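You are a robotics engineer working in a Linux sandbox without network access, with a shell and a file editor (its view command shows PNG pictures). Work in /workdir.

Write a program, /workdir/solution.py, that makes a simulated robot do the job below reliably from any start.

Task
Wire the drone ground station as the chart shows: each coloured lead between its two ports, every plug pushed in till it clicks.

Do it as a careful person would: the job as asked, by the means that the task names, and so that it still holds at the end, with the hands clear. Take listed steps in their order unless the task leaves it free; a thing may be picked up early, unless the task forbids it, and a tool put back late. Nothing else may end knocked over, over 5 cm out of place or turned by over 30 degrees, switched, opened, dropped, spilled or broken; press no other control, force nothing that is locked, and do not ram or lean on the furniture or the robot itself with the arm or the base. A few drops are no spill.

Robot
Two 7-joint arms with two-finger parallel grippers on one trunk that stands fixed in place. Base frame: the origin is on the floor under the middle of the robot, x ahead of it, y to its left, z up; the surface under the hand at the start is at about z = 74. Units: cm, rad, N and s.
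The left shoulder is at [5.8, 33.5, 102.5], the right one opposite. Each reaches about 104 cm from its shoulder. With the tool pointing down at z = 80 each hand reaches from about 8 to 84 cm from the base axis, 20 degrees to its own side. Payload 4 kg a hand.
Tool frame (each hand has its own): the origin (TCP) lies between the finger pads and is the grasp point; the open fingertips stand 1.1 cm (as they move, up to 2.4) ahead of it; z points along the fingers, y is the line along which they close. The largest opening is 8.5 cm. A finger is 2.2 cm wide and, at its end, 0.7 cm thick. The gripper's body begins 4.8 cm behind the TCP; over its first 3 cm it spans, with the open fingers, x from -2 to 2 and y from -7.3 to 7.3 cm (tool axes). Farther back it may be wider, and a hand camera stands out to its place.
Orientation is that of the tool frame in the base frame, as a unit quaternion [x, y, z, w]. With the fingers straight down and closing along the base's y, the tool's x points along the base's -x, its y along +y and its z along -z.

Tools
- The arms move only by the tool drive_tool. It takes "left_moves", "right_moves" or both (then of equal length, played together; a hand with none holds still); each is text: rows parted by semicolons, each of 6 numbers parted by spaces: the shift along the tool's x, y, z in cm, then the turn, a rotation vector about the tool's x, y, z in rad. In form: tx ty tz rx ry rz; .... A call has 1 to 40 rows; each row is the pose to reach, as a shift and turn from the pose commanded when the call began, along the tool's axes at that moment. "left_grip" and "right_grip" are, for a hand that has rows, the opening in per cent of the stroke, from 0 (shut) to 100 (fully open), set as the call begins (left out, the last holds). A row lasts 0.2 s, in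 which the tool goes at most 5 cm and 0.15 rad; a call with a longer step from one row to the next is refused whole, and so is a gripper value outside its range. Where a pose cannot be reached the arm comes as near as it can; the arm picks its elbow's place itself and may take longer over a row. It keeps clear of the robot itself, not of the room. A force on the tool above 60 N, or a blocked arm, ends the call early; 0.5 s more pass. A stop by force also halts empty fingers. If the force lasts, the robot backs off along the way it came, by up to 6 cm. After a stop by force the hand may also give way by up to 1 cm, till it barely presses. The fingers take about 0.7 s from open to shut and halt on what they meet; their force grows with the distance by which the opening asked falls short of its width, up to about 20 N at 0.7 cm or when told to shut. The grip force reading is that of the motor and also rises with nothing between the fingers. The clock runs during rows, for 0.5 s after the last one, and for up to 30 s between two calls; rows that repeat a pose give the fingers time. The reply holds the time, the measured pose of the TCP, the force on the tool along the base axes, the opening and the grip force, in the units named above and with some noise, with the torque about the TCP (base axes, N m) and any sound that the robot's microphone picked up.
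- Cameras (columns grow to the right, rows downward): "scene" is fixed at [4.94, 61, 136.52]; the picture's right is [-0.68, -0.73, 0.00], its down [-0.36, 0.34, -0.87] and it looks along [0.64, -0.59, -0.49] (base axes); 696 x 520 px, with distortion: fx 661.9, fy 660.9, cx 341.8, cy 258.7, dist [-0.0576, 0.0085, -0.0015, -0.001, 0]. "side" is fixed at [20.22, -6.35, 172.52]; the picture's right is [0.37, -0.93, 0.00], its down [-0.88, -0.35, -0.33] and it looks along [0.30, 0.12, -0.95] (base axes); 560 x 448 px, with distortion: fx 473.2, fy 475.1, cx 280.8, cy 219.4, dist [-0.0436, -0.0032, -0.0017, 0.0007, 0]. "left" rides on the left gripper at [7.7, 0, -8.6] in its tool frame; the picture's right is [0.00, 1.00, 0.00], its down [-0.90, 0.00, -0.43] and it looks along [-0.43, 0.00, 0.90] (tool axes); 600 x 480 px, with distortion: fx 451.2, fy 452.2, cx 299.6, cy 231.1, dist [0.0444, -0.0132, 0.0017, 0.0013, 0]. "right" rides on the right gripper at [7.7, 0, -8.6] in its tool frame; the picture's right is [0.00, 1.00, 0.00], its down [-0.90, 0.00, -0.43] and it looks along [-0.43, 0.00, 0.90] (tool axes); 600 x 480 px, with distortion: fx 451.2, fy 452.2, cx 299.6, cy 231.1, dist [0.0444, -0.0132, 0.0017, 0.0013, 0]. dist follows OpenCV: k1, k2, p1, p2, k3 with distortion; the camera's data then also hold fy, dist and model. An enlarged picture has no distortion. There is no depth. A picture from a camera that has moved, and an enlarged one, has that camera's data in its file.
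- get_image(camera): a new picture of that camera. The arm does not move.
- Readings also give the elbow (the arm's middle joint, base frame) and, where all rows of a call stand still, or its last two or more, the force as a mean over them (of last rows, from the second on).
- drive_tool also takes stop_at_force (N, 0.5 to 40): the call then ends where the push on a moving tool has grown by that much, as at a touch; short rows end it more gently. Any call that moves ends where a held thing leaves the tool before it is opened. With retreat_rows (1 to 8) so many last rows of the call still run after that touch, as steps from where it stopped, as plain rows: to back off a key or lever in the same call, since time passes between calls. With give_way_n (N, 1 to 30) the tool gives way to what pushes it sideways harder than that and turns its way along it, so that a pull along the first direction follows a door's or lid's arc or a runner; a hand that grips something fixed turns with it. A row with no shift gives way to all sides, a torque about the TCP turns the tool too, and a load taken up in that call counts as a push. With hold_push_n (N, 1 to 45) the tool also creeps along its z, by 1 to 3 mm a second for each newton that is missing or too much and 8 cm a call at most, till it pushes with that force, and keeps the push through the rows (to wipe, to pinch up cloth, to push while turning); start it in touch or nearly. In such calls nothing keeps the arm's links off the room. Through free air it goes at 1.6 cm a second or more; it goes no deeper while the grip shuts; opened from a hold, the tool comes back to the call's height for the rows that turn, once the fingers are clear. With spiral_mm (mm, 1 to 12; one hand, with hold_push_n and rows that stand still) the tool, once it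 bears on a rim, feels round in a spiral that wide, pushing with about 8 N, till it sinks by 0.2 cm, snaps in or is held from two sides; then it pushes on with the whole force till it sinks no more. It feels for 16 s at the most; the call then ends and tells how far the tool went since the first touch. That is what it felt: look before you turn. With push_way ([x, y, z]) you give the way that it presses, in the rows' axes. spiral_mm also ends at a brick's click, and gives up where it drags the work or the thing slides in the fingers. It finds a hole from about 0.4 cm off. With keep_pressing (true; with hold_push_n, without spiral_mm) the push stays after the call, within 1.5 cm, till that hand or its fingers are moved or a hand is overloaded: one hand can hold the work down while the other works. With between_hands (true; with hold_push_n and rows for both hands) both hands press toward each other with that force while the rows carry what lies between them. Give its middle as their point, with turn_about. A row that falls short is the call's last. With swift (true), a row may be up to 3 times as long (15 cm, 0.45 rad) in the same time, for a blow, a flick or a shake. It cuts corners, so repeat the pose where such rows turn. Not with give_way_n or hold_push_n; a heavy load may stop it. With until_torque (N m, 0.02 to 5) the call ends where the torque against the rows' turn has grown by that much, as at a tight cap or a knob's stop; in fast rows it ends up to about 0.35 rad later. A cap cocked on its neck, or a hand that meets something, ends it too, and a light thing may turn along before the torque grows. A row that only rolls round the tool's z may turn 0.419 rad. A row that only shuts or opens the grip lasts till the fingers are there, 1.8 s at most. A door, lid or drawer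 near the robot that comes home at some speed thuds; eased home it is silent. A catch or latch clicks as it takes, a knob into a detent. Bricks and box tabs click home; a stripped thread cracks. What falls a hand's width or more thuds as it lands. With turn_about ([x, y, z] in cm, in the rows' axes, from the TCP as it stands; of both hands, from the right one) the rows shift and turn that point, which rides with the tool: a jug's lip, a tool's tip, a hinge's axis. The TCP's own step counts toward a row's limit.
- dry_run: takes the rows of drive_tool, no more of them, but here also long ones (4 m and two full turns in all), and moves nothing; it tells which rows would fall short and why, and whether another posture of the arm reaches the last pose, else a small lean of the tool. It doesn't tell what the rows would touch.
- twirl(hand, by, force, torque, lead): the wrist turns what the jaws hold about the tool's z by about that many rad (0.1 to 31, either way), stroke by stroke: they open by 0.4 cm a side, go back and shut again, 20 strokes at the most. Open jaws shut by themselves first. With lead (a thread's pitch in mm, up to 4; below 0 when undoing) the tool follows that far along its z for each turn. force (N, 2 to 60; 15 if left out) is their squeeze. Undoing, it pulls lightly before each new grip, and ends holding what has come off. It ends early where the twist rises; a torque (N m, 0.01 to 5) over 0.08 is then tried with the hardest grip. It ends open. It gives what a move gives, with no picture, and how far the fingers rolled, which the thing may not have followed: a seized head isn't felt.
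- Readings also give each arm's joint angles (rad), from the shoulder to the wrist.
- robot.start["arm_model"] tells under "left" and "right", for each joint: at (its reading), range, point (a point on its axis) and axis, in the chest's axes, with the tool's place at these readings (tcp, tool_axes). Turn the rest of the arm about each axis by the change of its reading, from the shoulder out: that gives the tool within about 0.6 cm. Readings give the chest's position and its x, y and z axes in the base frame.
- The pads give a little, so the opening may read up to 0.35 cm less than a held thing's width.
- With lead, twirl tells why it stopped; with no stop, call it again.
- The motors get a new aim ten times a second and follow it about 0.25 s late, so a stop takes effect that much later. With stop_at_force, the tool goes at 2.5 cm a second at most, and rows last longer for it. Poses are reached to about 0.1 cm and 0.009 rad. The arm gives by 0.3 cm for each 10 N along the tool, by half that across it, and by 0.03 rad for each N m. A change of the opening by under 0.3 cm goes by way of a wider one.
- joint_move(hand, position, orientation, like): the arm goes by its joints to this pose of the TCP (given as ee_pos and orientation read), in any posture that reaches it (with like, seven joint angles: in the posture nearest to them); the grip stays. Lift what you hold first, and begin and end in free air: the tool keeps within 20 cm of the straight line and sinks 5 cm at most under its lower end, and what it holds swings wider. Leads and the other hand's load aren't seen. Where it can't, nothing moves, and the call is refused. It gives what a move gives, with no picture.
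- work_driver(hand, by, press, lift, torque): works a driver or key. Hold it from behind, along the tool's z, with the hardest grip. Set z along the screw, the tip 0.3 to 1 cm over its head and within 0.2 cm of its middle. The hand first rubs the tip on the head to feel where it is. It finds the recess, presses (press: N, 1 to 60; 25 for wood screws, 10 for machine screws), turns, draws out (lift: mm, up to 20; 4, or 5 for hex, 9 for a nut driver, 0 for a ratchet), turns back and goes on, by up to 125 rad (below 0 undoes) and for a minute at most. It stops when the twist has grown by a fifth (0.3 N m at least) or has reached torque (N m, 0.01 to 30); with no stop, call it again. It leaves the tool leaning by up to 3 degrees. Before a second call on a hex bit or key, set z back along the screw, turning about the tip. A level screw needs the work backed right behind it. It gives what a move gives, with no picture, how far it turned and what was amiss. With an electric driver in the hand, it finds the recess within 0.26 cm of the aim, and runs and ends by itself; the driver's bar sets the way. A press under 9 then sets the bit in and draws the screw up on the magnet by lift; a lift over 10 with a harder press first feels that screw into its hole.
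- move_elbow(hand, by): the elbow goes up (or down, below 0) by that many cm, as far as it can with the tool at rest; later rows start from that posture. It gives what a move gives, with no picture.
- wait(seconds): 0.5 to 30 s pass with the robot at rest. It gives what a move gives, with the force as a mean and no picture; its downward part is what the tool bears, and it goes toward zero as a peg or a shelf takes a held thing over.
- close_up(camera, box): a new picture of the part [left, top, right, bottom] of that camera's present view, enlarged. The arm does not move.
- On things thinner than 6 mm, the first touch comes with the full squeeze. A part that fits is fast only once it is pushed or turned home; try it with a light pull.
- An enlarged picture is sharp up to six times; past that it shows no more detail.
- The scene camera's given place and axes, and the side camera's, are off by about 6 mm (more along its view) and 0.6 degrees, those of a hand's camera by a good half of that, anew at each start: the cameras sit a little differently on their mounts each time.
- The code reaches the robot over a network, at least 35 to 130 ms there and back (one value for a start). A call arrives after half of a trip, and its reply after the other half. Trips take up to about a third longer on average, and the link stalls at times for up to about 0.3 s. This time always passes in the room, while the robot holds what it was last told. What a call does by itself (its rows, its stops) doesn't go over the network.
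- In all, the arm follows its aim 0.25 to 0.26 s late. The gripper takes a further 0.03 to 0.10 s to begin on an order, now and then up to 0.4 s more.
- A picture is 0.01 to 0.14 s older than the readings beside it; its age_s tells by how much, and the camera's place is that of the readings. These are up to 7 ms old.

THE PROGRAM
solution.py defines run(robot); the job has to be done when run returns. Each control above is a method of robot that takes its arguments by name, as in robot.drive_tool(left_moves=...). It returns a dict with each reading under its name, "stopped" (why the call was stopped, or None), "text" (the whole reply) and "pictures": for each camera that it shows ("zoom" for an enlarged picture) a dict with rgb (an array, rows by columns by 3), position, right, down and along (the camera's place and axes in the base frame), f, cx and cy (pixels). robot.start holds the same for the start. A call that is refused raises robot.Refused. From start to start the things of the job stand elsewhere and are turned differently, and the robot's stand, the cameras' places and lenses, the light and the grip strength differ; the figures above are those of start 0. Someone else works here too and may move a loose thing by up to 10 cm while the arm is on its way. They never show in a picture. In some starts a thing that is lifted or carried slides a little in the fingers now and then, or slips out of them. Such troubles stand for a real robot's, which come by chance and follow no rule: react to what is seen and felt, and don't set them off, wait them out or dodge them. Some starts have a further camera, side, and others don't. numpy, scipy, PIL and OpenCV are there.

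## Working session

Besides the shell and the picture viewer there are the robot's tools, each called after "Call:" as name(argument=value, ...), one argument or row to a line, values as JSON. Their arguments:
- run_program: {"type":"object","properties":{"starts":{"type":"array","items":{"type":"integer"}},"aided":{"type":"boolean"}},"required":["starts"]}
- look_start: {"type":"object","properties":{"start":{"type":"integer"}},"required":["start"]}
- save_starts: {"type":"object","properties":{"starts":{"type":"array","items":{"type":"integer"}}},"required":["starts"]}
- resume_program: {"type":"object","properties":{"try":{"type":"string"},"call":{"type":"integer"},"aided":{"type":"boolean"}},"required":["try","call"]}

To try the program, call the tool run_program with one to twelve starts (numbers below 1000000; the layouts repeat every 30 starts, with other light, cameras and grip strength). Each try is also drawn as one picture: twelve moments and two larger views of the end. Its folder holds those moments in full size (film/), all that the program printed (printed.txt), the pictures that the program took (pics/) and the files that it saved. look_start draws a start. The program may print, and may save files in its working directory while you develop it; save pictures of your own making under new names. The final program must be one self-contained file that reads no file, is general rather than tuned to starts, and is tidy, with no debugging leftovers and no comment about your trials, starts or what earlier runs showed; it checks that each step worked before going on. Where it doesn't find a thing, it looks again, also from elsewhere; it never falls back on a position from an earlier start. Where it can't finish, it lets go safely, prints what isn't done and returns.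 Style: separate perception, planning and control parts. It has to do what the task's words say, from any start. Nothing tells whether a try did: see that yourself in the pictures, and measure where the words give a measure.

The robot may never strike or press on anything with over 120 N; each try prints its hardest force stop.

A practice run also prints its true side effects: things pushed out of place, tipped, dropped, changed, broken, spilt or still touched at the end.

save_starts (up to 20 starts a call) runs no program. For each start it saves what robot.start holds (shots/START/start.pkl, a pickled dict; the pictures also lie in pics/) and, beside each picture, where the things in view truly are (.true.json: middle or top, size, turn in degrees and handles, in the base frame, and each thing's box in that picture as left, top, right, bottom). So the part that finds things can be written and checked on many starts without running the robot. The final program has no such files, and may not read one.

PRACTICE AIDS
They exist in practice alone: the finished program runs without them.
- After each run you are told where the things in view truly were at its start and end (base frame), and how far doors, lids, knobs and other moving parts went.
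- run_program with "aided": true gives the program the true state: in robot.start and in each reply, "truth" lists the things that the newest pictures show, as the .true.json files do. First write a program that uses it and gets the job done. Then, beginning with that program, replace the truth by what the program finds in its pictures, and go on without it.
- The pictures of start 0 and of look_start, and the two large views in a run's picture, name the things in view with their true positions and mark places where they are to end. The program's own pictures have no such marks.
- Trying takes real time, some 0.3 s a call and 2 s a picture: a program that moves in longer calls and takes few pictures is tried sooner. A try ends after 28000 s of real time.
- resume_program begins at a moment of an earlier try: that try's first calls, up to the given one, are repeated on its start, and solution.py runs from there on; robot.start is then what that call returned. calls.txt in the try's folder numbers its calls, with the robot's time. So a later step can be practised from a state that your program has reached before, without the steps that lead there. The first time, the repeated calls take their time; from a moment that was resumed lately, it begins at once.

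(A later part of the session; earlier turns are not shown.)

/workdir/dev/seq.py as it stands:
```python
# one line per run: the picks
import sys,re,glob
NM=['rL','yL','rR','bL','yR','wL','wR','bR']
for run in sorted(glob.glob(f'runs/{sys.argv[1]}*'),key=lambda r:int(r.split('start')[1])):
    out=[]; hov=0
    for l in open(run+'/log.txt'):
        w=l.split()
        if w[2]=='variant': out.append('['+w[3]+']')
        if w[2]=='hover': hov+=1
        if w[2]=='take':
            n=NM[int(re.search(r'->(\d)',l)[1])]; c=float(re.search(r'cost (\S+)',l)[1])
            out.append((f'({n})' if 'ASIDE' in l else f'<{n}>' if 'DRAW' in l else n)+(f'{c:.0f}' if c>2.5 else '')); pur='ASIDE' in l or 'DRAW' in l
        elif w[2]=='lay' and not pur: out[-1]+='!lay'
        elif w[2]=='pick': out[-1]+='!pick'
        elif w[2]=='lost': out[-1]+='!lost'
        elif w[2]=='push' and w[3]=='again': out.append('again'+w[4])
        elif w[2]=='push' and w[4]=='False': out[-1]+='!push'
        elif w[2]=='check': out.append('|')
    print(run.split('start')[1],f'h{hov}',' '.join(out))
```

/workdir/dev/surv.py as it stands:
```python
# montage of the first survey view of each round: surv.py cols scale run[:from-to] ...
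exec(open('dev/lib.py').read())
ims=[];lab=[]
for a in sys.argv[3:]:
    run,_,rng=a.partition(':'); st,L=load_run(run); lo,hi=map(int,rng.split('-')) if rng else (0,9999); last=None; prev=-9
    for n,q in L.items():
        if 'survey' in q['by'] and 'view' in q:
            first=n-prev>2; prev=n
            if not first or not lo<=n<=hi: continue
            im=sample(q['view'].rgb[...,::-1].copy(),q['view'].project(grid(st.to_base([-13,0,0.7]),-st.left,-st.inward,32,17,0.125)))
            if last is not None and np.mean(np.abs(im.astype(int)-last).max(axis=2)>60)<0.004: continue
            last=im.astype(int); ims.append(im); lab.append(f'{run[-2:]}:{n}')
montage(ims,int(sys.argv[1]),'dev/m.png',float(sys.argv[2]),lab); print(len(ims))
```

Call:
run_program(
  starts=[33,43,54,47,30,31,34,36,37,38,39,40],
  aided=true,
)

```text
start 33: the program ran to its end; ended at 568 s after 353 calls; force stops 0; side effects: none; picture: runs/018_start33/film.png
truly, at the start (base frame, cm): black lead middle [21.7, 13.8, 74.2]; black plug middle [35.6, 34.4, 74.7], turned -94.0 degrees; black plug middle [32.6, -8.5, 74.7], turned -94.0 degrees; yellow lead middle [27.0, 11.2, 74.3]; yellow plug middle [35.9, 28.9, 74.7], turned -83.0 degrees; yellow plug middle [39.9, -3.9, 74.7], turned -83.0 degrees; red lead middle [33.6, 4.2, 74.4]; red plug middle [44.4, 13.0, 74.7], turned -101.0 degrees; red plug middle [40.1, -9.6, 74.7], turned -101.0 degrees; white lead middle [37.8, 11.7, 74.3]; white plug middle [44.2, 18.4, 74.6], turned -89.0 degrees; white plug middle [44.5, 5.4, 74.6], turned -89.0 degrees; battery cell middle [40.0, -24.4, 78.0], turned -90.0 degrees; battery cell middle [34.8, -24.4, 78.0], turned -90.0 degrees; battery cell middle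 [45.2, -24.4, 78.0], turned -90.0 degrees; battery cell middle [40.0, -29.6, 78.0], turned -90.0 degrees
truly, at the end (base frame, cm): black lead middle [32.3, 1.0, 75.2]; black plug middle [47.5, 17.2, 77.6], turned -90.0 degrees; black plug middle [47.5, -11.5, 77.6], turned -90.0 degrees; yellow lead middle [35.2, 18.2, 75.3]; yellow plug middle [47.7, 30.6, 77.6], turned -90.0 degrees; yellow plug middle [47.7, 9.2, 77.6], turned -90.0 degrees; red lead middle [37.4, 30.3, 76.1]; red plug middle [47.5, 36.0, 77.6], turned -90.0 degrees; red plug middle [47.5, 22.6, 77.7], turned -90.0 degrees; white lead middle [40.4, -0.7, 77.2]; white plug middle [47.5, 3.8, 77.7], turned -90.0 degrees; white plug middle [47.5, -5.1, 77.7], turned -89.0 degrees; cell spacer middle [32.1, -46.0, 76.0], turned -90.0 degrees; cell holder middle [52.5, -46.0, 78.3], turned -90.0 degrees; contact board middle [25.9, -46.0, 76.3], turned -90.0 degrees; pack parts board middle [29.0, -46.0, 74.7], turned -90.0 degrees
white plug clicked into monitor SCREEN
white plug clicked into recorder SCREEN
yellow plug clicked into receiver VIDEO OUT
red plug clicked into receiver DC IN
red plug clicked into supply DC A
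yellow plug clicked into recorder VIDEO IN
black plug clicked into monitor DC IN
black plug clicked into supply DC B
All eight plugs are in.

start 43: the program ran to its end; ended at 532 s after 319 calls; force stops 0; side effects: none; picture: runs/018_start43/film.png
truly, at the start (base frame, cm): black lead middle [32.2, 4.5, 74.2]; black plug middle [49.1, 22.7, 74.7], turned -103.0 degrees; black plug middle [39.6, -19.2, 74.7], turned -103.0 degrees; yellow lead middle [37.0, -7.2, 74.4]; yellow plug middle [51.6, 6.2, 74.7], turned -104.0 degrees; yellow plug middle [43.8, -25.9, 74.7], turned -104.0 degrees; red lead middle [41.8, 1.1, 74.3]; red plug middle [47.4, 14.2, 74.7], turned -78.0 degrees; red plug middle [53.3, -8.0, 74.7], turned -75.0 degrees; white lead middle [46.2, 3.4, 74.3]; white plug middle [52.3, 10.3, 74.6], turned -86.0 degrees; white plug middle [53.2, -2.7, 74.6], turned -86.0 degrees; battery cell middle [44.8, -34.4, 78.0], turned -90.0 degrees; battery cell middle [50.0, -34.4, 78.0], turned -90.0 degrees; battery cell middle [55.2, -34.4, 78.0], turned -90.0 degrees; battery cell middle [44.8, -39.6, 78.0], turned -90.0 degrees
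truly, at the end (base frame, cm): black lead middle [49.9, -2.6, 75.3]; black plug middle [57.5, 7.2, 77.6], turned -90.0 degrees; black plug middle [57.5, -21.5, 77.6], turned 90.0 degrees; yellow lead middle [44.9, 9.6, 75.3]; yellow plug middle [57.7, 20.6, 77.6], turned -90.0 degrees; yellow plug middle [57.7, -0.8, 77.6], turned -90.0 degrees; red lead middle [47.5, 19.4, 75.6]; red plug middle [57.5, 26.0, 77.6], turned -90.0 degrees; red plug middle [57.5, 12.6, 77.6], turned -90.0 degrees; white lead middle [50.9, -11.4, 76.3]; white plug middle [57.4, -6.1, 77.6], turned -91.0 degrees; white plug middle [57.5, -15.1, 77.6], turned -90.0 degrees; cell spacer middle [42.1, -56.0, 76.0], turned -90.0 degrees; contact board middle [35.9, -56.0, 76.3], turned -90.0 degrees; pack parts board middle [39.0, -56.0, 74.7], turned -90.0 degrees; battery cell middle [44.8, -39.6, 78.0], turned -90.0 degrees
white plug clicked into monitor SCREEN
white plug clicked into recorder SCREEN
red plug clicked into receiver DC IN
yellow plug clicked into receiver VIDEO OUT
red plug clicked into supply DC A
yellow plug clicked into recorder VIDEO IN
black plug clicked into supply DC B
white plug clicked into monitor SCREEN
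black plug clicked into monitor DC IN
All eight plugs are in.

start 54: the program ran to its end; ended at 365 s after 246 calls; force stops 0; side effects: none; picture: runs/018_start54/film.png
truly, at the start (base frame, cm): black lead middle [36.5, 0.5, 74.3]; black plug middle [44.6, 24.0, 74.7], turned -79.0 degrees; black plug middle [52.7, -18.3, 74.7], turned -79.0 degrees; yellow lead middle [39.9, -7.0, 74.4]; yellow plug middle [54.5, 8.6, 74.7], turned -97.0 degrees; yellow plug middle [50.3, -24.1, 74.7], turned -97.0 degrees; red lead middle [39.1, 4.9, 74.3]; red plug middle [50.4, 14.2, 74.7], turned -103.0 degrees; red plug middle [45.3, -8.2, 74.7], turned -103.0 degrees; white lead middle [41.8, 0.9, 74.3]; white plug middle [46.0, 9.1, 74.6], turned -72.0 degrees; white plug middle [50.1, -3.2, 74.6], turned -72.0 degrees; battery cell middle [44.8, -34.4, 78.0], turned -90.0 degrees; battery cell middle [50.0, -34.4, 78.0], turned -90.0 degrees; battery cell middle [55.2, -34.4, 78.0], turned -90.0 degrees; battery cell middle [44.8, -39.6, 78.0], turned -90.0 degrees
truly, at the end (base frame, cm): black lead middle [42.1, -6.1, 75.3]; black plug middle [57.5, 7.2, 77.7], turned -90.0 degrees; black plug middle [57.5, -21.5, 77.6], turned -90.0 degrees; yellow lead middle [44.7, 6.3, 75.6]; yellow plug middle [57.7, 20.6, 77.6], turned -90.0 degrees; yellow plug middle [57.7, -0.8, 77.6], turned -90.0 degrees; red lead middle [47.5, 19.1, 76.1]; red plug middle [57.5, 26.0, 77.6], turned -90.0 degrees; red plug middle [57.5, 12.6, 77.6], turned -90.0 degrees; white lead middle [50.4, -10.6, 77.3]; white plug middle [57.5, -6.2, 77.7], turned -91.0 degrees; white plug middle [57.5, -15.1, 77.6], turned -90.0 degrees; cell spacer middle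 [42.1, -56.0, 76.0], turned -90.0 degrees; contact board middle [35.9, -56.0, 76.3], turned -90.0 degrees; pack parts board middle [39.0, -56.0, 74.7], turned -90.0 degrees; battery cell middle [44.8, -39.6, 78.0], turned -90.0 degrees
white plug clicked into monitor SCREEN
white plug clicked into recorder SCREEN
yellow plug clicked into receiver VIDEO OUT
red plug clicked into receiver DC IN
red plug clicked into supply DC A
yellow plug clicked into recorder VIDEO IN
black plug clicked into monitor DC IN
black plug clicked into supply DC B
All eight plugs are in.

start 47: the program ran to its end; ended at 393 s after 255 calls; force stops 0; side effects: none; picture: runs/018_start47/film.png
truly, at the start (base frame, cm): black lead middle [43.8, 1.0, 74.3]; black plug middle [53.9, 23.7, 74.7], turned -84.0 degrees; black plug middle [58.4, -19.0, 74.7], turned -84.0 degrees; yellow lead middle [48.3, -0.4, 74.3]; yellow plug middle [56.7, 17.6, 74.7], turned -81.0 degrees; yellow plug middle [61.7, -15.0, 74.7], turned -81.0 degrees; red lead middle [52.2, 0.9, 74.4]; red plug middle [59.7, 13.3, 74.7], turned -85.0 degrees; red plug middle [61.8, -9.5, 74.7], turned -82.0 degrees; white lead middle [52.2, 1.9, 74.4]; white plug middle [58.8, 7.7, 74.6], turned -95.0 degrees; white plug middle [58.9, -4.1, 74.6], turned -87.0 degrees; battery cell middle [54.8, -34.4, 78.0], turned -90.0 degrees; battery cell middle [60.0, -34.4, 78.0], turned -90.0 degrees; battery cell middle [54.8, -39.6, 78.0], turned -90.0 degrees; battery cell middle [65.2, -34.4, 78.0], turned -90.0 degrees
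truly, at the end (base frame, cm): black lead middle [52.4, -5.2, 75.3]; black plug middle [67.5, 7.2, 77.7], turned -90.0 degrees; black plug middle [67.5, -21.5, 77.7], turned -90.0 degrees; yellow lead middle [54.7, 10.1, 75.3]; yellow plug middle [67.7, 20.6, 77.6], turned -90.0 degrees; yellow plug middle [67.7, -0.8, 77.6], turned -90.0 degrees; red lead middle [57.4, 19.4, 76.1]; red plug middle [67.5, 26.0, 77.6], turned -90.0 degrees; red plug middle [67.5, 12.6, 77.7], turned -90.0 degrees; white lead middle [60.5, -10.1, 76.9]; white plug middle [67.4, -6.1, 77.6], turned -93.0 degrees; white plug middle [67.5, -15.1, 77.6], turned -89.0 degrees; contact board middle [45.9, -56.0, 76.3], turned -90.0 degrees; cell spacer middle [52.1, -56.0, 76.0], turned -90.0 degrees; pack parts board middle [49.0, -56.0, 74.7], turned -90.0 degrees; battery cell middle [54.8, -39.6, 78.0], turned -90.0 degrees
white plug clicked into monitor SCREEN
white plug clicked into recorder SCREEN
yellow plug clicked into receiver VIDEO OUT
red plug clicked into receiver DC IN
red plug clicked into supply DC A
yellow plug clicked into recorder VIDEO IN
black plug clicked into supply DC B
black plug clicked into monitor DC IN
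All eight plugs are in.

start 30: the program ran to its end; ended at 313 s after 213 calls; force stops 0; side effects: none; picture: runs/018_start30/film.png
truly, at the start (base frame, cm): black lead middle [41.0, 5.6, 74.3]; black plug middle [59.0, 23.0, 74.7], turned -106.0 degrees; black plug middle [47.3, -18.4, 74.7], turned -106.0 degrees; yellow lead middle [45.3, 1.3, 74.3]; yellow plug middle [58.0, 17.4, 74.7], turned -91.0 degrees; yellow plug middle [53.8, -15.2, 74.7], turned -89.0 degrees; red lead middle [43.8, -2.4, 74.3]; red plug middle [48.2, 10.9, 74.7], turned -74.0 degrees; red plug middle [56.5, -10.0, 74.7], turned -71.0 degrees; white lead middle [47.2, 2.9, 74.3]; white plug middle [54.9, 8.0, 74.6], turned -101.0 degrees; white plug middle [52.4, -4.8, 74.6], turned -101.0 degrees; battery cell middle [49.8, -34.4, 78.0], turned -90.0 degrees; battery cell middle [55.0, -34.4, 78.0], turned -90.0 degrees; battery cell middle [49.8, -39.6, 78.0], turned -90.0 degrees; battery cell middle [60.2, -34.4, 78.0], turned -90.0 degrees
truly, at the end (base frame, cm): black lead middle [47.4, -5.2, 75.2]; black plug middle [62.5, 7.2, 77.6], turned -90.0 degrees; black plug middle [62.5, -21.5, 77.6], turned -90.0 degrees; yellow lead middle [49.7, 9.9, 75.3]; yellow plug middle [62.7, 20.6, 77.6], turned -90.0 degrees; yellow plug middle [62.7, -0.8, 77.6], turned -90.0 degrees; red lead middle [52.5, 19.3, 75.8]; red plug middle [62.5, 26.0, 77.6], turned -90.0 degrees; red plug middle [62.5, 12.6, 77.6], turned -90.0 degrees; white lead middle [55.4, -10.6, 77.4]; white plug middle [62.4, -6.1, 77.7], turned -91.0 degrees; white plug middle [62.5, -15.1, 77.7], turned -89.0 degrees; contact board middle [40.9, -56.0, 76.3], turned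 -90.0 degrees; cell spacer middle [47.1, -56.0, 76.0], turned -90.0 degrees; pack parts board middle [44.0, -56.0, 74.7], turned -90.0 degrees; battery cell middle [49.8, -39.6, 78.0], turned -90.0 degrees
white plug clicked into monitor SCREEN
white plug clicked into recorder SCREEN
yellow plug clicked into receiver VIDEO OUT
red plug clicked into receiver DC IN
red plug clicked into supply DC A
yellow plug clicked into recorder VIDEO IN
black plug clicked into supply DC B
black plug clicked into monitor DC IN
All eight plugs are in.

start 31: the program ran to its end; ended at 349 s after 228 calls; force stops 0; side effects: none; picture: runs/018_start31/film.png
truly, at the start (base frame, cm): black lead middle [37.2, 1.3, 74.3]; black plug middle [50.8, 22.1, 74.7], turned -93.0 degrees; black plug middle [48.4, -20.9, 74.7], turned -93.0 degrees; yellow lead middle [46.3, -3.7, 74.3]; yellow plug middle [56.0, 12.6, 74.7], turned -85.0 degrees; yellow plug middle [58.9, -20.3, 74.7], turned -85.0 degrees; red lead middle [47.9, -1.8, 74.3]; red plug middle [57.4, 9.2, 74.7], turned -93.0 degrees; red plug middle [56.2, -13.8, 74.7], turned -93.0 degrees; white lead middle [52.1, -3.0, 74.3]; white plug middle [58.2, 3.9, 74.6], turned -86.0 degrees; white plug middle [59.1, -9.0, 74.6], turned -86.0 degrees; battery cell middle [49.8, -39.4, 78.0], turned -90.0 degrees; battery cell middle [55.0, -39.4, 78.0], turned -90.0 degrees; battery cell middle [60.2, -39.4, 78.0], turned -90.0 degrees; battery cell middle [49.8, -44.6, 78.0], turned -90.0 degrees
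truly, at the end (base frame, cm): black lead middle [47.4, -10.2, 75.3]; black plug middle [62.5, 2.2, 77.7], turned -90.0 degrees; black plug middle [62.5, -26.5, 77.7], turned -90.0 degrees; yellow lead middle [49.6, 5.6, 75.3]; yellow plug middle [62.7, 15.6, 77.6], turned -90.0 degrees; yellow plug middle [62.8, -5.8, 77.6], turned -90.0 degrees; red lead middle [52.5, 14.5, 75.9]; red plug middle [62.5, 21.0, 77.6], turned -90.0 degrees; red plug middle [62.5, 7.6, 77.6], turned -90.0 degrees; white lead middle [55.4, -15.6, 77.3]; white plug middle [62.5, -11.2, 77.7], turned -90.0 degrees; white plug middle [62.5, -20.1, 77.7], turned -90.0 degrees; contact board middle [40.9, -61.0, 76.3], turned -90.0 degrees; battery cell middle [49.8, -44.6, 78.0], turned -90.0 degrees; cell spacer middle [47.1, -61.0, 76.0], turned -90.0 degrees; pack parts board middle [44.0, -61.0, 74.7], turned -90.0 degrees
white plug clicked into monitor SCREEN
white plug clicked into recorder SCREEN
yellow plug clicked into receiver VIDEO OUT
red plug clicked into receiver DC IN
red plug clicked into supply DC A
yellow plug clicked into recorder VIDEO IN
black plug clicked into supply DC B
black plug clicked into monitor DC IN
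All eight plugs are in.

start 34: the program ran to its end; ended at 353 s after 234 calls; force stops 0; side effects: none; picture: runs/018_start34/film.png
truly, at the start (base frame, cm): black lead middle [37.3, 14.3, 74.3]; black plug middle [50.3, 35.5, 74.7], turned -92.0 degrees; black plug middle [49.1, -7.5, 74.7], turned -92.0 degrees; yellow lead middle [44.2, 12.6, 74.3]; yellow plug middle [55.1, 29.2, 74.7], turned -90.0 degrees; yellow plug middle [55.3, -3.8, 74.7], turned -90.0 degrees; red lead middle [45.4, 12.4, 74.3]; red plug middle [55.2, 23.1, 74.7], turned -95.0 degrees; red plug middle [53.3, 0.2, 74.7], turned -95.0 degrees; white lead middle [47.0, 13.1, 74.3]; white plug middle [55.2, 17.5, 74.6], turned -106.0 degrees; white plug middle [51.5, 5.0, 74.6], turned -106.0 degrees; battery cell middle [55.0, -24.4, 78.0], turned -90.0 degrees; battery cell middle [49.8, -24.4, 78.0], turned -90.0 degrees; battery cell middle [60.2, -24.4, 78.0], turned -90.0 degrees; battery cell middle [55.0, -29.6, 78.0], turned -90.0 degrees
truly, at the end (base frame, cm): black lead middle [47.4, 4.7, 75.3]; black plug middle [62.5, 17.2, 77.7], turned -90.0 degrees; black plug middle [62.5, -11.5, 77.6], turned -90.0 degrees; yellow lead middle [49.8, 19.0, 75.3]; yellow plug middle [62.7, 30.6, 77.6], turned -90.0 degrees; yellow plug middle [62.7, 9.2, 77.6], turned -90.0 degrees; red lead middle [52.4, 29.4, 76.1]; red plug middle [62.5, 36.0, 77.6], turned -90.0 degrees; red plug middle [62.5, 22.6, 77.6], turned -90.0 degrees; white lead middle [55.4, -0.6, 77.3]; white plug middle [62.5, 3.8, 77.7], turned -90.0 degrees; white plug middle [62.5, -5.1, 77.7], turned -90.0 degrees; contact board middle [40.9, -46.0, 76.3], turned -90.0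 degrees; cell spacer middle [47.1, -46.0, 76.0], turned -90.0 degrees; pack parts board middle [44.0, -46.0, 74.7], turned -90.0 degrees; battery cell middle [49.8, -29.6, 78.0], turned -90.0 degrees
white plug clicked into monitor SCREEN
white plug clicked into recorder SCREEN
yellow plug clicked into receiver VIDEO OUT
red plug clicked into receiver DC IN
red plug clicked into supply DC A
yellow plug clicked into recorder VIDEO IN
black plug clicked into supply DC B
black plug clicked into monitor DC IN
All eight plugs are in.

start 36: the program ran to its end; ended at 378 s after 254 calls; force stops 0; side effects: none; picture: runs/018_start36/film.png
truly, at the start (base frame, cm): black lead middle [43.0, 8.0, 74.3]; black plug middle [58.2, 28.2, 74.7], turned -94.0 degrees; black plug middle [53.1, -14.5, 74.7], turned -99.0 degrees; yellow lead middle [43.8, 7.2, 74.3]; yellow plug middle [55.6, 23.1, 74.7], turned -90.0 degrees; yellow plug middle [53.9, -9.8, 74.7], turned -93.0 degrees; red lead middle [44.5, 5.1, 74.3]; red plug middle [53.1, 17.4, 74.7], turned -87.0 degrees; red plug middle [53.5, -5.8, 74.7], turned -84.0 degrees; white lead middle [50.6, 5.0, 74.3]; white plug middle [55.4, 12.9, 74.6], turned -76.0 degrees; white plug middle [58.6, 0.3, 74.6], turned -76.0 degrees; battery cell middle [49.8, -29.4, 78.0], turned -90.0 degrees; battery cell middle [55.0, -29.4, 78.0], turned -90.0 degrees; battery cell middle [49.8, -34.6, 78.0], turned -90.0 degrees; battery cell middle [60.2, -29.4, 78.0], turned -90.0 degrees
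truly, at the end (base frame, cm): black lead middle [50.3, 4.5, 75.6]; black plug middle [62.5, 12.2, 77.7], turned -90.0 degrees; black plug middle [62.5, -16.5, 77.6], turned -90.0 degrees; yellow lead middle [50.2, 12.9, 75.3]; yellow plug middle [62.7, 25.6, 77.6], turned -90.0 degrees; yellow plug middle [62.7, 4.2, 77.6], turned -90.0 degrees; red lead middle [52.5, 24.2, 75.9]; red plug middle [62.5, 31.0, 77.6], turned -90.0 degrees; red plug middle [62.5, 17.6, 77.6], turned -90.0 degrees; white lead middle [55.4, -5.6, 77.4]; white plug middle [62.5, -1.1, 77.7], turned -91.0 degrees; white plug middle [62.5, -10.1, 77.7], turned -89.0 degrees; contact board middle [40.9, -51.0, 76.3], turned -90.0 degrees; cell spacer middle [47.1, -51.0, 76.0], turned -90.0 degrees; pack parts board middle [44.0, -51.0, 74.7], turned -90.0 degrees; battery cell middle [49.8, -34.6, 78.0], turned -90.0 degrees
white plug clicked into monitor SCREEN
white plug clicked into recorder SCREEN
yellow plug clicked into receiver VIDEO OUT
red plug clicked into receiver DC IN
red plug clicked into supply DC A
yellow plug clicked into recorder VIDEO IN
black plug clicked into supply DC B
black plug clicked into monitor DC IN
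All eight plugs are in.

start 37: the program ran to its end; ended at 355 s after 235 calls; force stops 0; side effects: none; picture: runs/018_start37/film.png
truly, at the start (base frame, cm): black lead middle [34.1, -8.6, 74.3]; black plug middle [45.1, 12.7, 74.7], turned -91.0 degrees; black plug middle [47.7, -30.3, 74.7], turned -93.0 degrees; yellow lead middle [29.3, -6.6, 74.4]; yellow plug middle [43.1, 7.6, 74.7], turned -100.0 degrees; yellow plug middle [37.4, -24.8, 74.7], turned -101.0 degrees; red lead middle [34.2, -9.9, 74.5]; red plug middle [39.6, 3.6, 74.7], turned -75.0 degrees; red plug middle [45.9, -18.6, 74.7], turned -74.0 degrees; white lead middle [36.7, -9.3, 74.3]; white plug middle [41.0, -1.1, 74.6], turned -72.0 degrees; white plug middle [45.0, -13.5, 74.6], turned -72.0 degrees; battery cell middle [45.0, -44.4, 78.0], turned -90.0 degrees; battery cell middle [39.8, -44.4, 78.0], turned -90.0 degrees; battery cell middle [50.2, -44.4, 78.0], turned -90.0 degrees; battery cell middle [45.0, -49.6, 78.0], turned -90.0 degrees
truly, at the end (base frame, cm): black lead middle [38.3, -13.2, 75.2]; black plug middle [52.5, -2.8, 77.6], turned -90.0 degrees; black plug middle [52.5, -31.5, 77.6], turned -90.0 degrees; yellow lead middle [39.8, -0.1, 75.4]; yellow plug middle [52.7, 10.6, 77.6], turned -90.0 degrees; yellow plug middle [52.8, -10.8, 77.6], turned -90.0 degrees; red lead middle [42.5, 9.3, 76.0]; red plug middle [52.5, 16.0, 77.6], turned -90.0 degrees; red plug middle [52.5, 2.6, 77.6], turned -90.0 degrees; white lead middle [45.4, -20.6, 77.2]; white plug middle [52.5, -16.2, 77.7], turned -90.0 degrees; white plug middle [52.5, -25.1, 77.6], turned -90.0 degrees; battery cell middle [39.8, -49.6, 78.0], turned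 -90.0 degrees; battery cell middle [45.0, -49.6, 78.0], turned -90.0 degrees; battery cell middle [39.8, -44.4, 78.0], turned -90.0 degrees; battery cell middle [45.0, -44.4, 78.0], turned -90.0 degrees
white plug clicked into monitor SCREEN
white plug clicked into recorder SCREEN
yellow plug clicked into receiver VIDEO OUT
black plug clicked into supply DC B
red plug clicked into receiver DC IN
red plug clicked into supply DC A
yellow plug clicked into recorder VIDEO IN
black plug clicked into monitor DC IN
All eight plugs are in.

start 38: the program ran to its end; ended at 376 s after 252 calls; force stops 0; side effects: none; picture: runs/018_start38/film.png
truly, at the start (base frame, cm): black lead middle [31.1, 11.5, 74.3]; black plug middle [42.7, 33.7, 74.7], turned -84.0 degrees; black plug middle [45.3, -9.2, 74.7], turned -92.0 degrees; yellow lead middle [37.6, 12.2, 74.3]; yellow plug middle [48.5, 28.9, 74.7], turned -89.0 degrees; yellow plug middle [49.0, -4.1, 74.7], turned -89.0 degrees; red lead middle [31.8, 11.1, 74.4]; red plug middle [40.6, 22.5, 74.7], turned -90.0 degrees; red plug middle [41.0, -0.5, 74.7], turned -92.0 degrees; white lead middle [38.2, 12.3, 74.3]; white plug middle [45.0, 18.5, 74.6], turned -92.0 degrees; white plug middle [44.6, 5.5, 74.6], turned -92.0 degrees; battery cell middle [45.0, -24.4, 78.0], turned -90.0 degrees; battery cell middle [39.8, -24.4, 78.0], turned -90.0 degrees; battery cell middle [50.2, -24.4, 78.0], turned -90.0 degrees; battery cell middle [45.0, -29.6, 78.0], turned -90.0 degrees
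truly, at the end (base frame, cm): black lead middle [37.3, 4.6, 75.3]; black plug middle [52.5, 17.2, 77.6], turned -90.0 degrees; black plug middle [52.5, -11.5, 77.7], turned -90.0 degrees; yellow lead middle [40.4, 19.9, 75.4]; yellow plug middle [52.7, 30.6, 77.6], turned -90.0 degrees; yellow plug middle [52.7, 9.2, 77.6], turned -90.0 degrees; red lead middle [42.6, 30.0, 76.0]; red plug middle [52.5, 36.0, 77.6], turned -90.0 degrees; red plug middle [52.5, 22.6, 77.6], turned -90.0 degrees; white lead middle [45.4, -0.6, 77.2]; white plug middle [52.5, 3.8, 77.7], turned -90.0 degrees; white plug middle [52.5, -5.1, 77.7], turned -90.0 degrees; cell spacer middle [37.1, -46.0, 76.0], turned -90.0 degrees; contact board middle [30.9, -46.0, 76.3], turned -90.0 degrees; pack parts board middle [34.0, -46.0, 74.7], turned -90.0 degrees; cell holder middle [57.5, -46.0, 78.3], turned -90.0 degrees
white plug clicked into monitor SCREEN
white plug clicked into recorder SCREEN
yellow plug clicked into receiver VIDEO OUT
red plug clicked into receiver DC IN
red plug clicked into supply DC A
yellow plug clicked into recorder VIDEO IN
black plug clicked into supply DC B
black plug clicked into monitor DC IN
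All eight plugs are in.

start 39: the program ran to its end; ended at 375 s after 232 calls; force stops 0; side effects: none; picture: runs/018_start39/film.png
truly, at the start (base frame, cm): 
truly, at the end (base frame, cm): black lead middle [37.4, -15.2, 75.2]; black plug middle [52.5, -2.8, 77.6], turned -90.0 degrees; black plug middle [52.5, -31.5, 77.6], turned -90.0 degrees; yellow lead middle [39.7, 0.3, 75.3]; yellow plug middle [52.7, 10.6, 77.6], turned -90.0 degrees; yellow plug middle [52.7, -10.8, 77.6], turned -90.0 degrees; red lead middle [42.5, 9.4, 76.0]; red plug middle [52.5, 16.0, 77.6], turned -90.0 degrees; red plug middle [52.5, 2.6, 77.6], turned -90.0 degrees; white lead middle [45.4, -20.6, 77.1]; white plug middle [52.5, -16.2, 77.6], turned -90.0 degrees; white plug middle [52.5, -25.1, 77.7], turned -89.0 degrees; battery cell middle [39.8, -49.6, 78.0], turned -90.0 degrees; battery cell middle [45.0, -49.6, 78.0], turned -90.0 degrees; battery cell middle [39.8, -44.4, 78.0], turned -90.0 degrees; battery cell middle [45.0, -44.4, 78.0], turned -90.0 degrees
white plug clicked into monitor SCREEN
white plug clicked into recorder SCREEN
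yellow plug clicked into receiver VIDEO OUT
red plug clicked into receiver DC IN
red plug clicked into supply DC A
yellow plug clicked into recorder VIDEO IN
black plug clicked into supply DC B
black plug clicked into monitor DC IN
All eight plugs are in.

start 40: the program ran to its end; ended at 355 s after 231 calls; force stops 0; side effects: none; picture: runs/018_start40/film.png
truly, at the start (base frame, cm): black lead middle [45.1, -2.7, 74.3]; black plug middle [59.7, 17.3, 74.7], turned -96.0 degrees; black plug middle [55.1, -25.5, 74.7], turned -96.0 degrees; yellow lead middle [51.8, -2.9, 74.3]; yellow plug middle [62.6, 13.8, 74.7], turned -89.0 degrees; yellow plug middle [63.2, -19.1, 74.7], turned -91.0 degrees; red lead middle [49.1, -2.1, 74.5]; red plug middle [57.4, 9.8, 74.7], turned -87.0 degrees; red plug middle [58.6, -13.2, 74.7], turned -88.0 degrees; white lead middle [55.9, -1.6, 74.3]; white plug middle [63.5, 3.6, 74.6], turned -100.0 degrees; white plug middle [61.2, -9.2, 74.6], turned -100.0 degrees; battery cell middle [54.8, -39.4, 78.0], turned -90.0 degrees; battery cell middle [60.0, -39.4, 78.0], turned -90.0 degrees; battery cell middle [54.8, -44.6, 78.0], turned -90.0 degrees; battery cell middle [65.2, -39.4, 78.0], turned -90.0 degrees
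truly, at the end (base frame, cm): black lead middle [52.4, -10.3, 75.3]; black plug middle [67.5, 2.2, 77.7], turned -90.0 degrees; black plug middle [67.5, -26.5, 77.6], turned -90.0 degrees; yellow lead middle [54.8, 4.1, 75.3]; yellow plug middle [67.7, 15.6, 77.6], turned -90.0 degrees; yellow plug middle [67.7, -5.8, 77.6], turned -90.0 degrees; red lead middle [57.5, 14.5, 76.1]; red plug middle [67.5, 21.0, 77.7], turned -90.0 degrees; red plug middle [67.5, 7.6, 77.7], turned -90.0 degrees; white lead middle [60.4, -15.6, 77.4]; white plug middle [67.5, -11.2, 77.7], turned -91.0 degrees; white plug middle [67.5, -20.1, 77.7], turned -89.0 degrees; contact board middle [45.9, -61.0, 76.3], turned -90.0 degrees; battery cell middle [54.8, -44.6, 78.0], turned -90.0 degrees; cell spacer middle [52.1, -61.0, 76.0], turned -90.0 degrees; pack parts board middle [49.0, -61.0, 74.7], turned -90.0 degrees
white plug clicked into monitor SCREEN
white plug clicked into recorder SCREEN
yellow plug clicked into receiver VIDEO OUT
red plug clicked into receiver DC IN
red plug clicked into supply DC A
yellow plug clicked into recorder VIDEO IN
black plug clicked into supply DC B
black plug clicked into monitor DC IN
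All eight plugs are in.
```

```bash
cd /workdir; ls runs | tail -13 | tr '\n' ' '; echo; python3 dev/seq.py 018; grep -h 'pop' runs/018_start43/trace.txt | cut -c1-260; python3 dev/surv.py 5 0.62 018_start33 018_start43
```

```text
017_start5 018_start30 018_start31 018_start33 018_start34 018_start36 018_start37 018_start38 018_start39 018_start40 018_start43 018_start47 018_start54 
30 h10 (yR) wR wL yL (bL)3 rL rR yR bL bR |
31 h11 (yR) wR wL yL (bL) rL rR yR bL bR |
33 h19 (rL) <yR>5 wR5 wL5 yL (bL) rL <rR>4 <rR>5 rR yR bR5 <bL>5 <bL>5 bL |
34 h13 (yR) wR wL yL (bL) rL rR yR bL <bR>4 bR |
36 h12 (yR) wR wL yL (bL) rL <rR>3 (yR) rR yR bL bR |
37 h13 wR wL yL <bL>3 <bL>4 (bL)4 bL rL rR yR bR |
38 h12 (yR) wR wL yL (bL) rL <rR>5 rR yR5!lay yR bL4 bR |
39 h11 (yR) wR wL yL (bL) rL <rR>3 rR yR bL bR |
40 h11 (yR) wR wL yL (bL) rL <rR>3 rR yR bL bR |
43 h16 (yL) wR wL <yL>4 (bL) rL (yL) yL <rR>3 rR yR bL <bR>8 | wR (bR)4 bR |
47 h11 (yR) wR wL yL (bL) rL <rR>4 rR yR bL bR |
54 h13 (yL) wR wL yL (bL) rL <rR>4 rR <yR>4 yR bR bL |
248 [596] 404.0 drive l {'stop_at_force': 5} [52.38, -19.44, 77.26] F [0.6, 1.4, 0.7] w 0.31 j [0.7, 1.3, -0.7, 0.6, 0.7, 1.4, 2.0] ['heard: pop']
33
```

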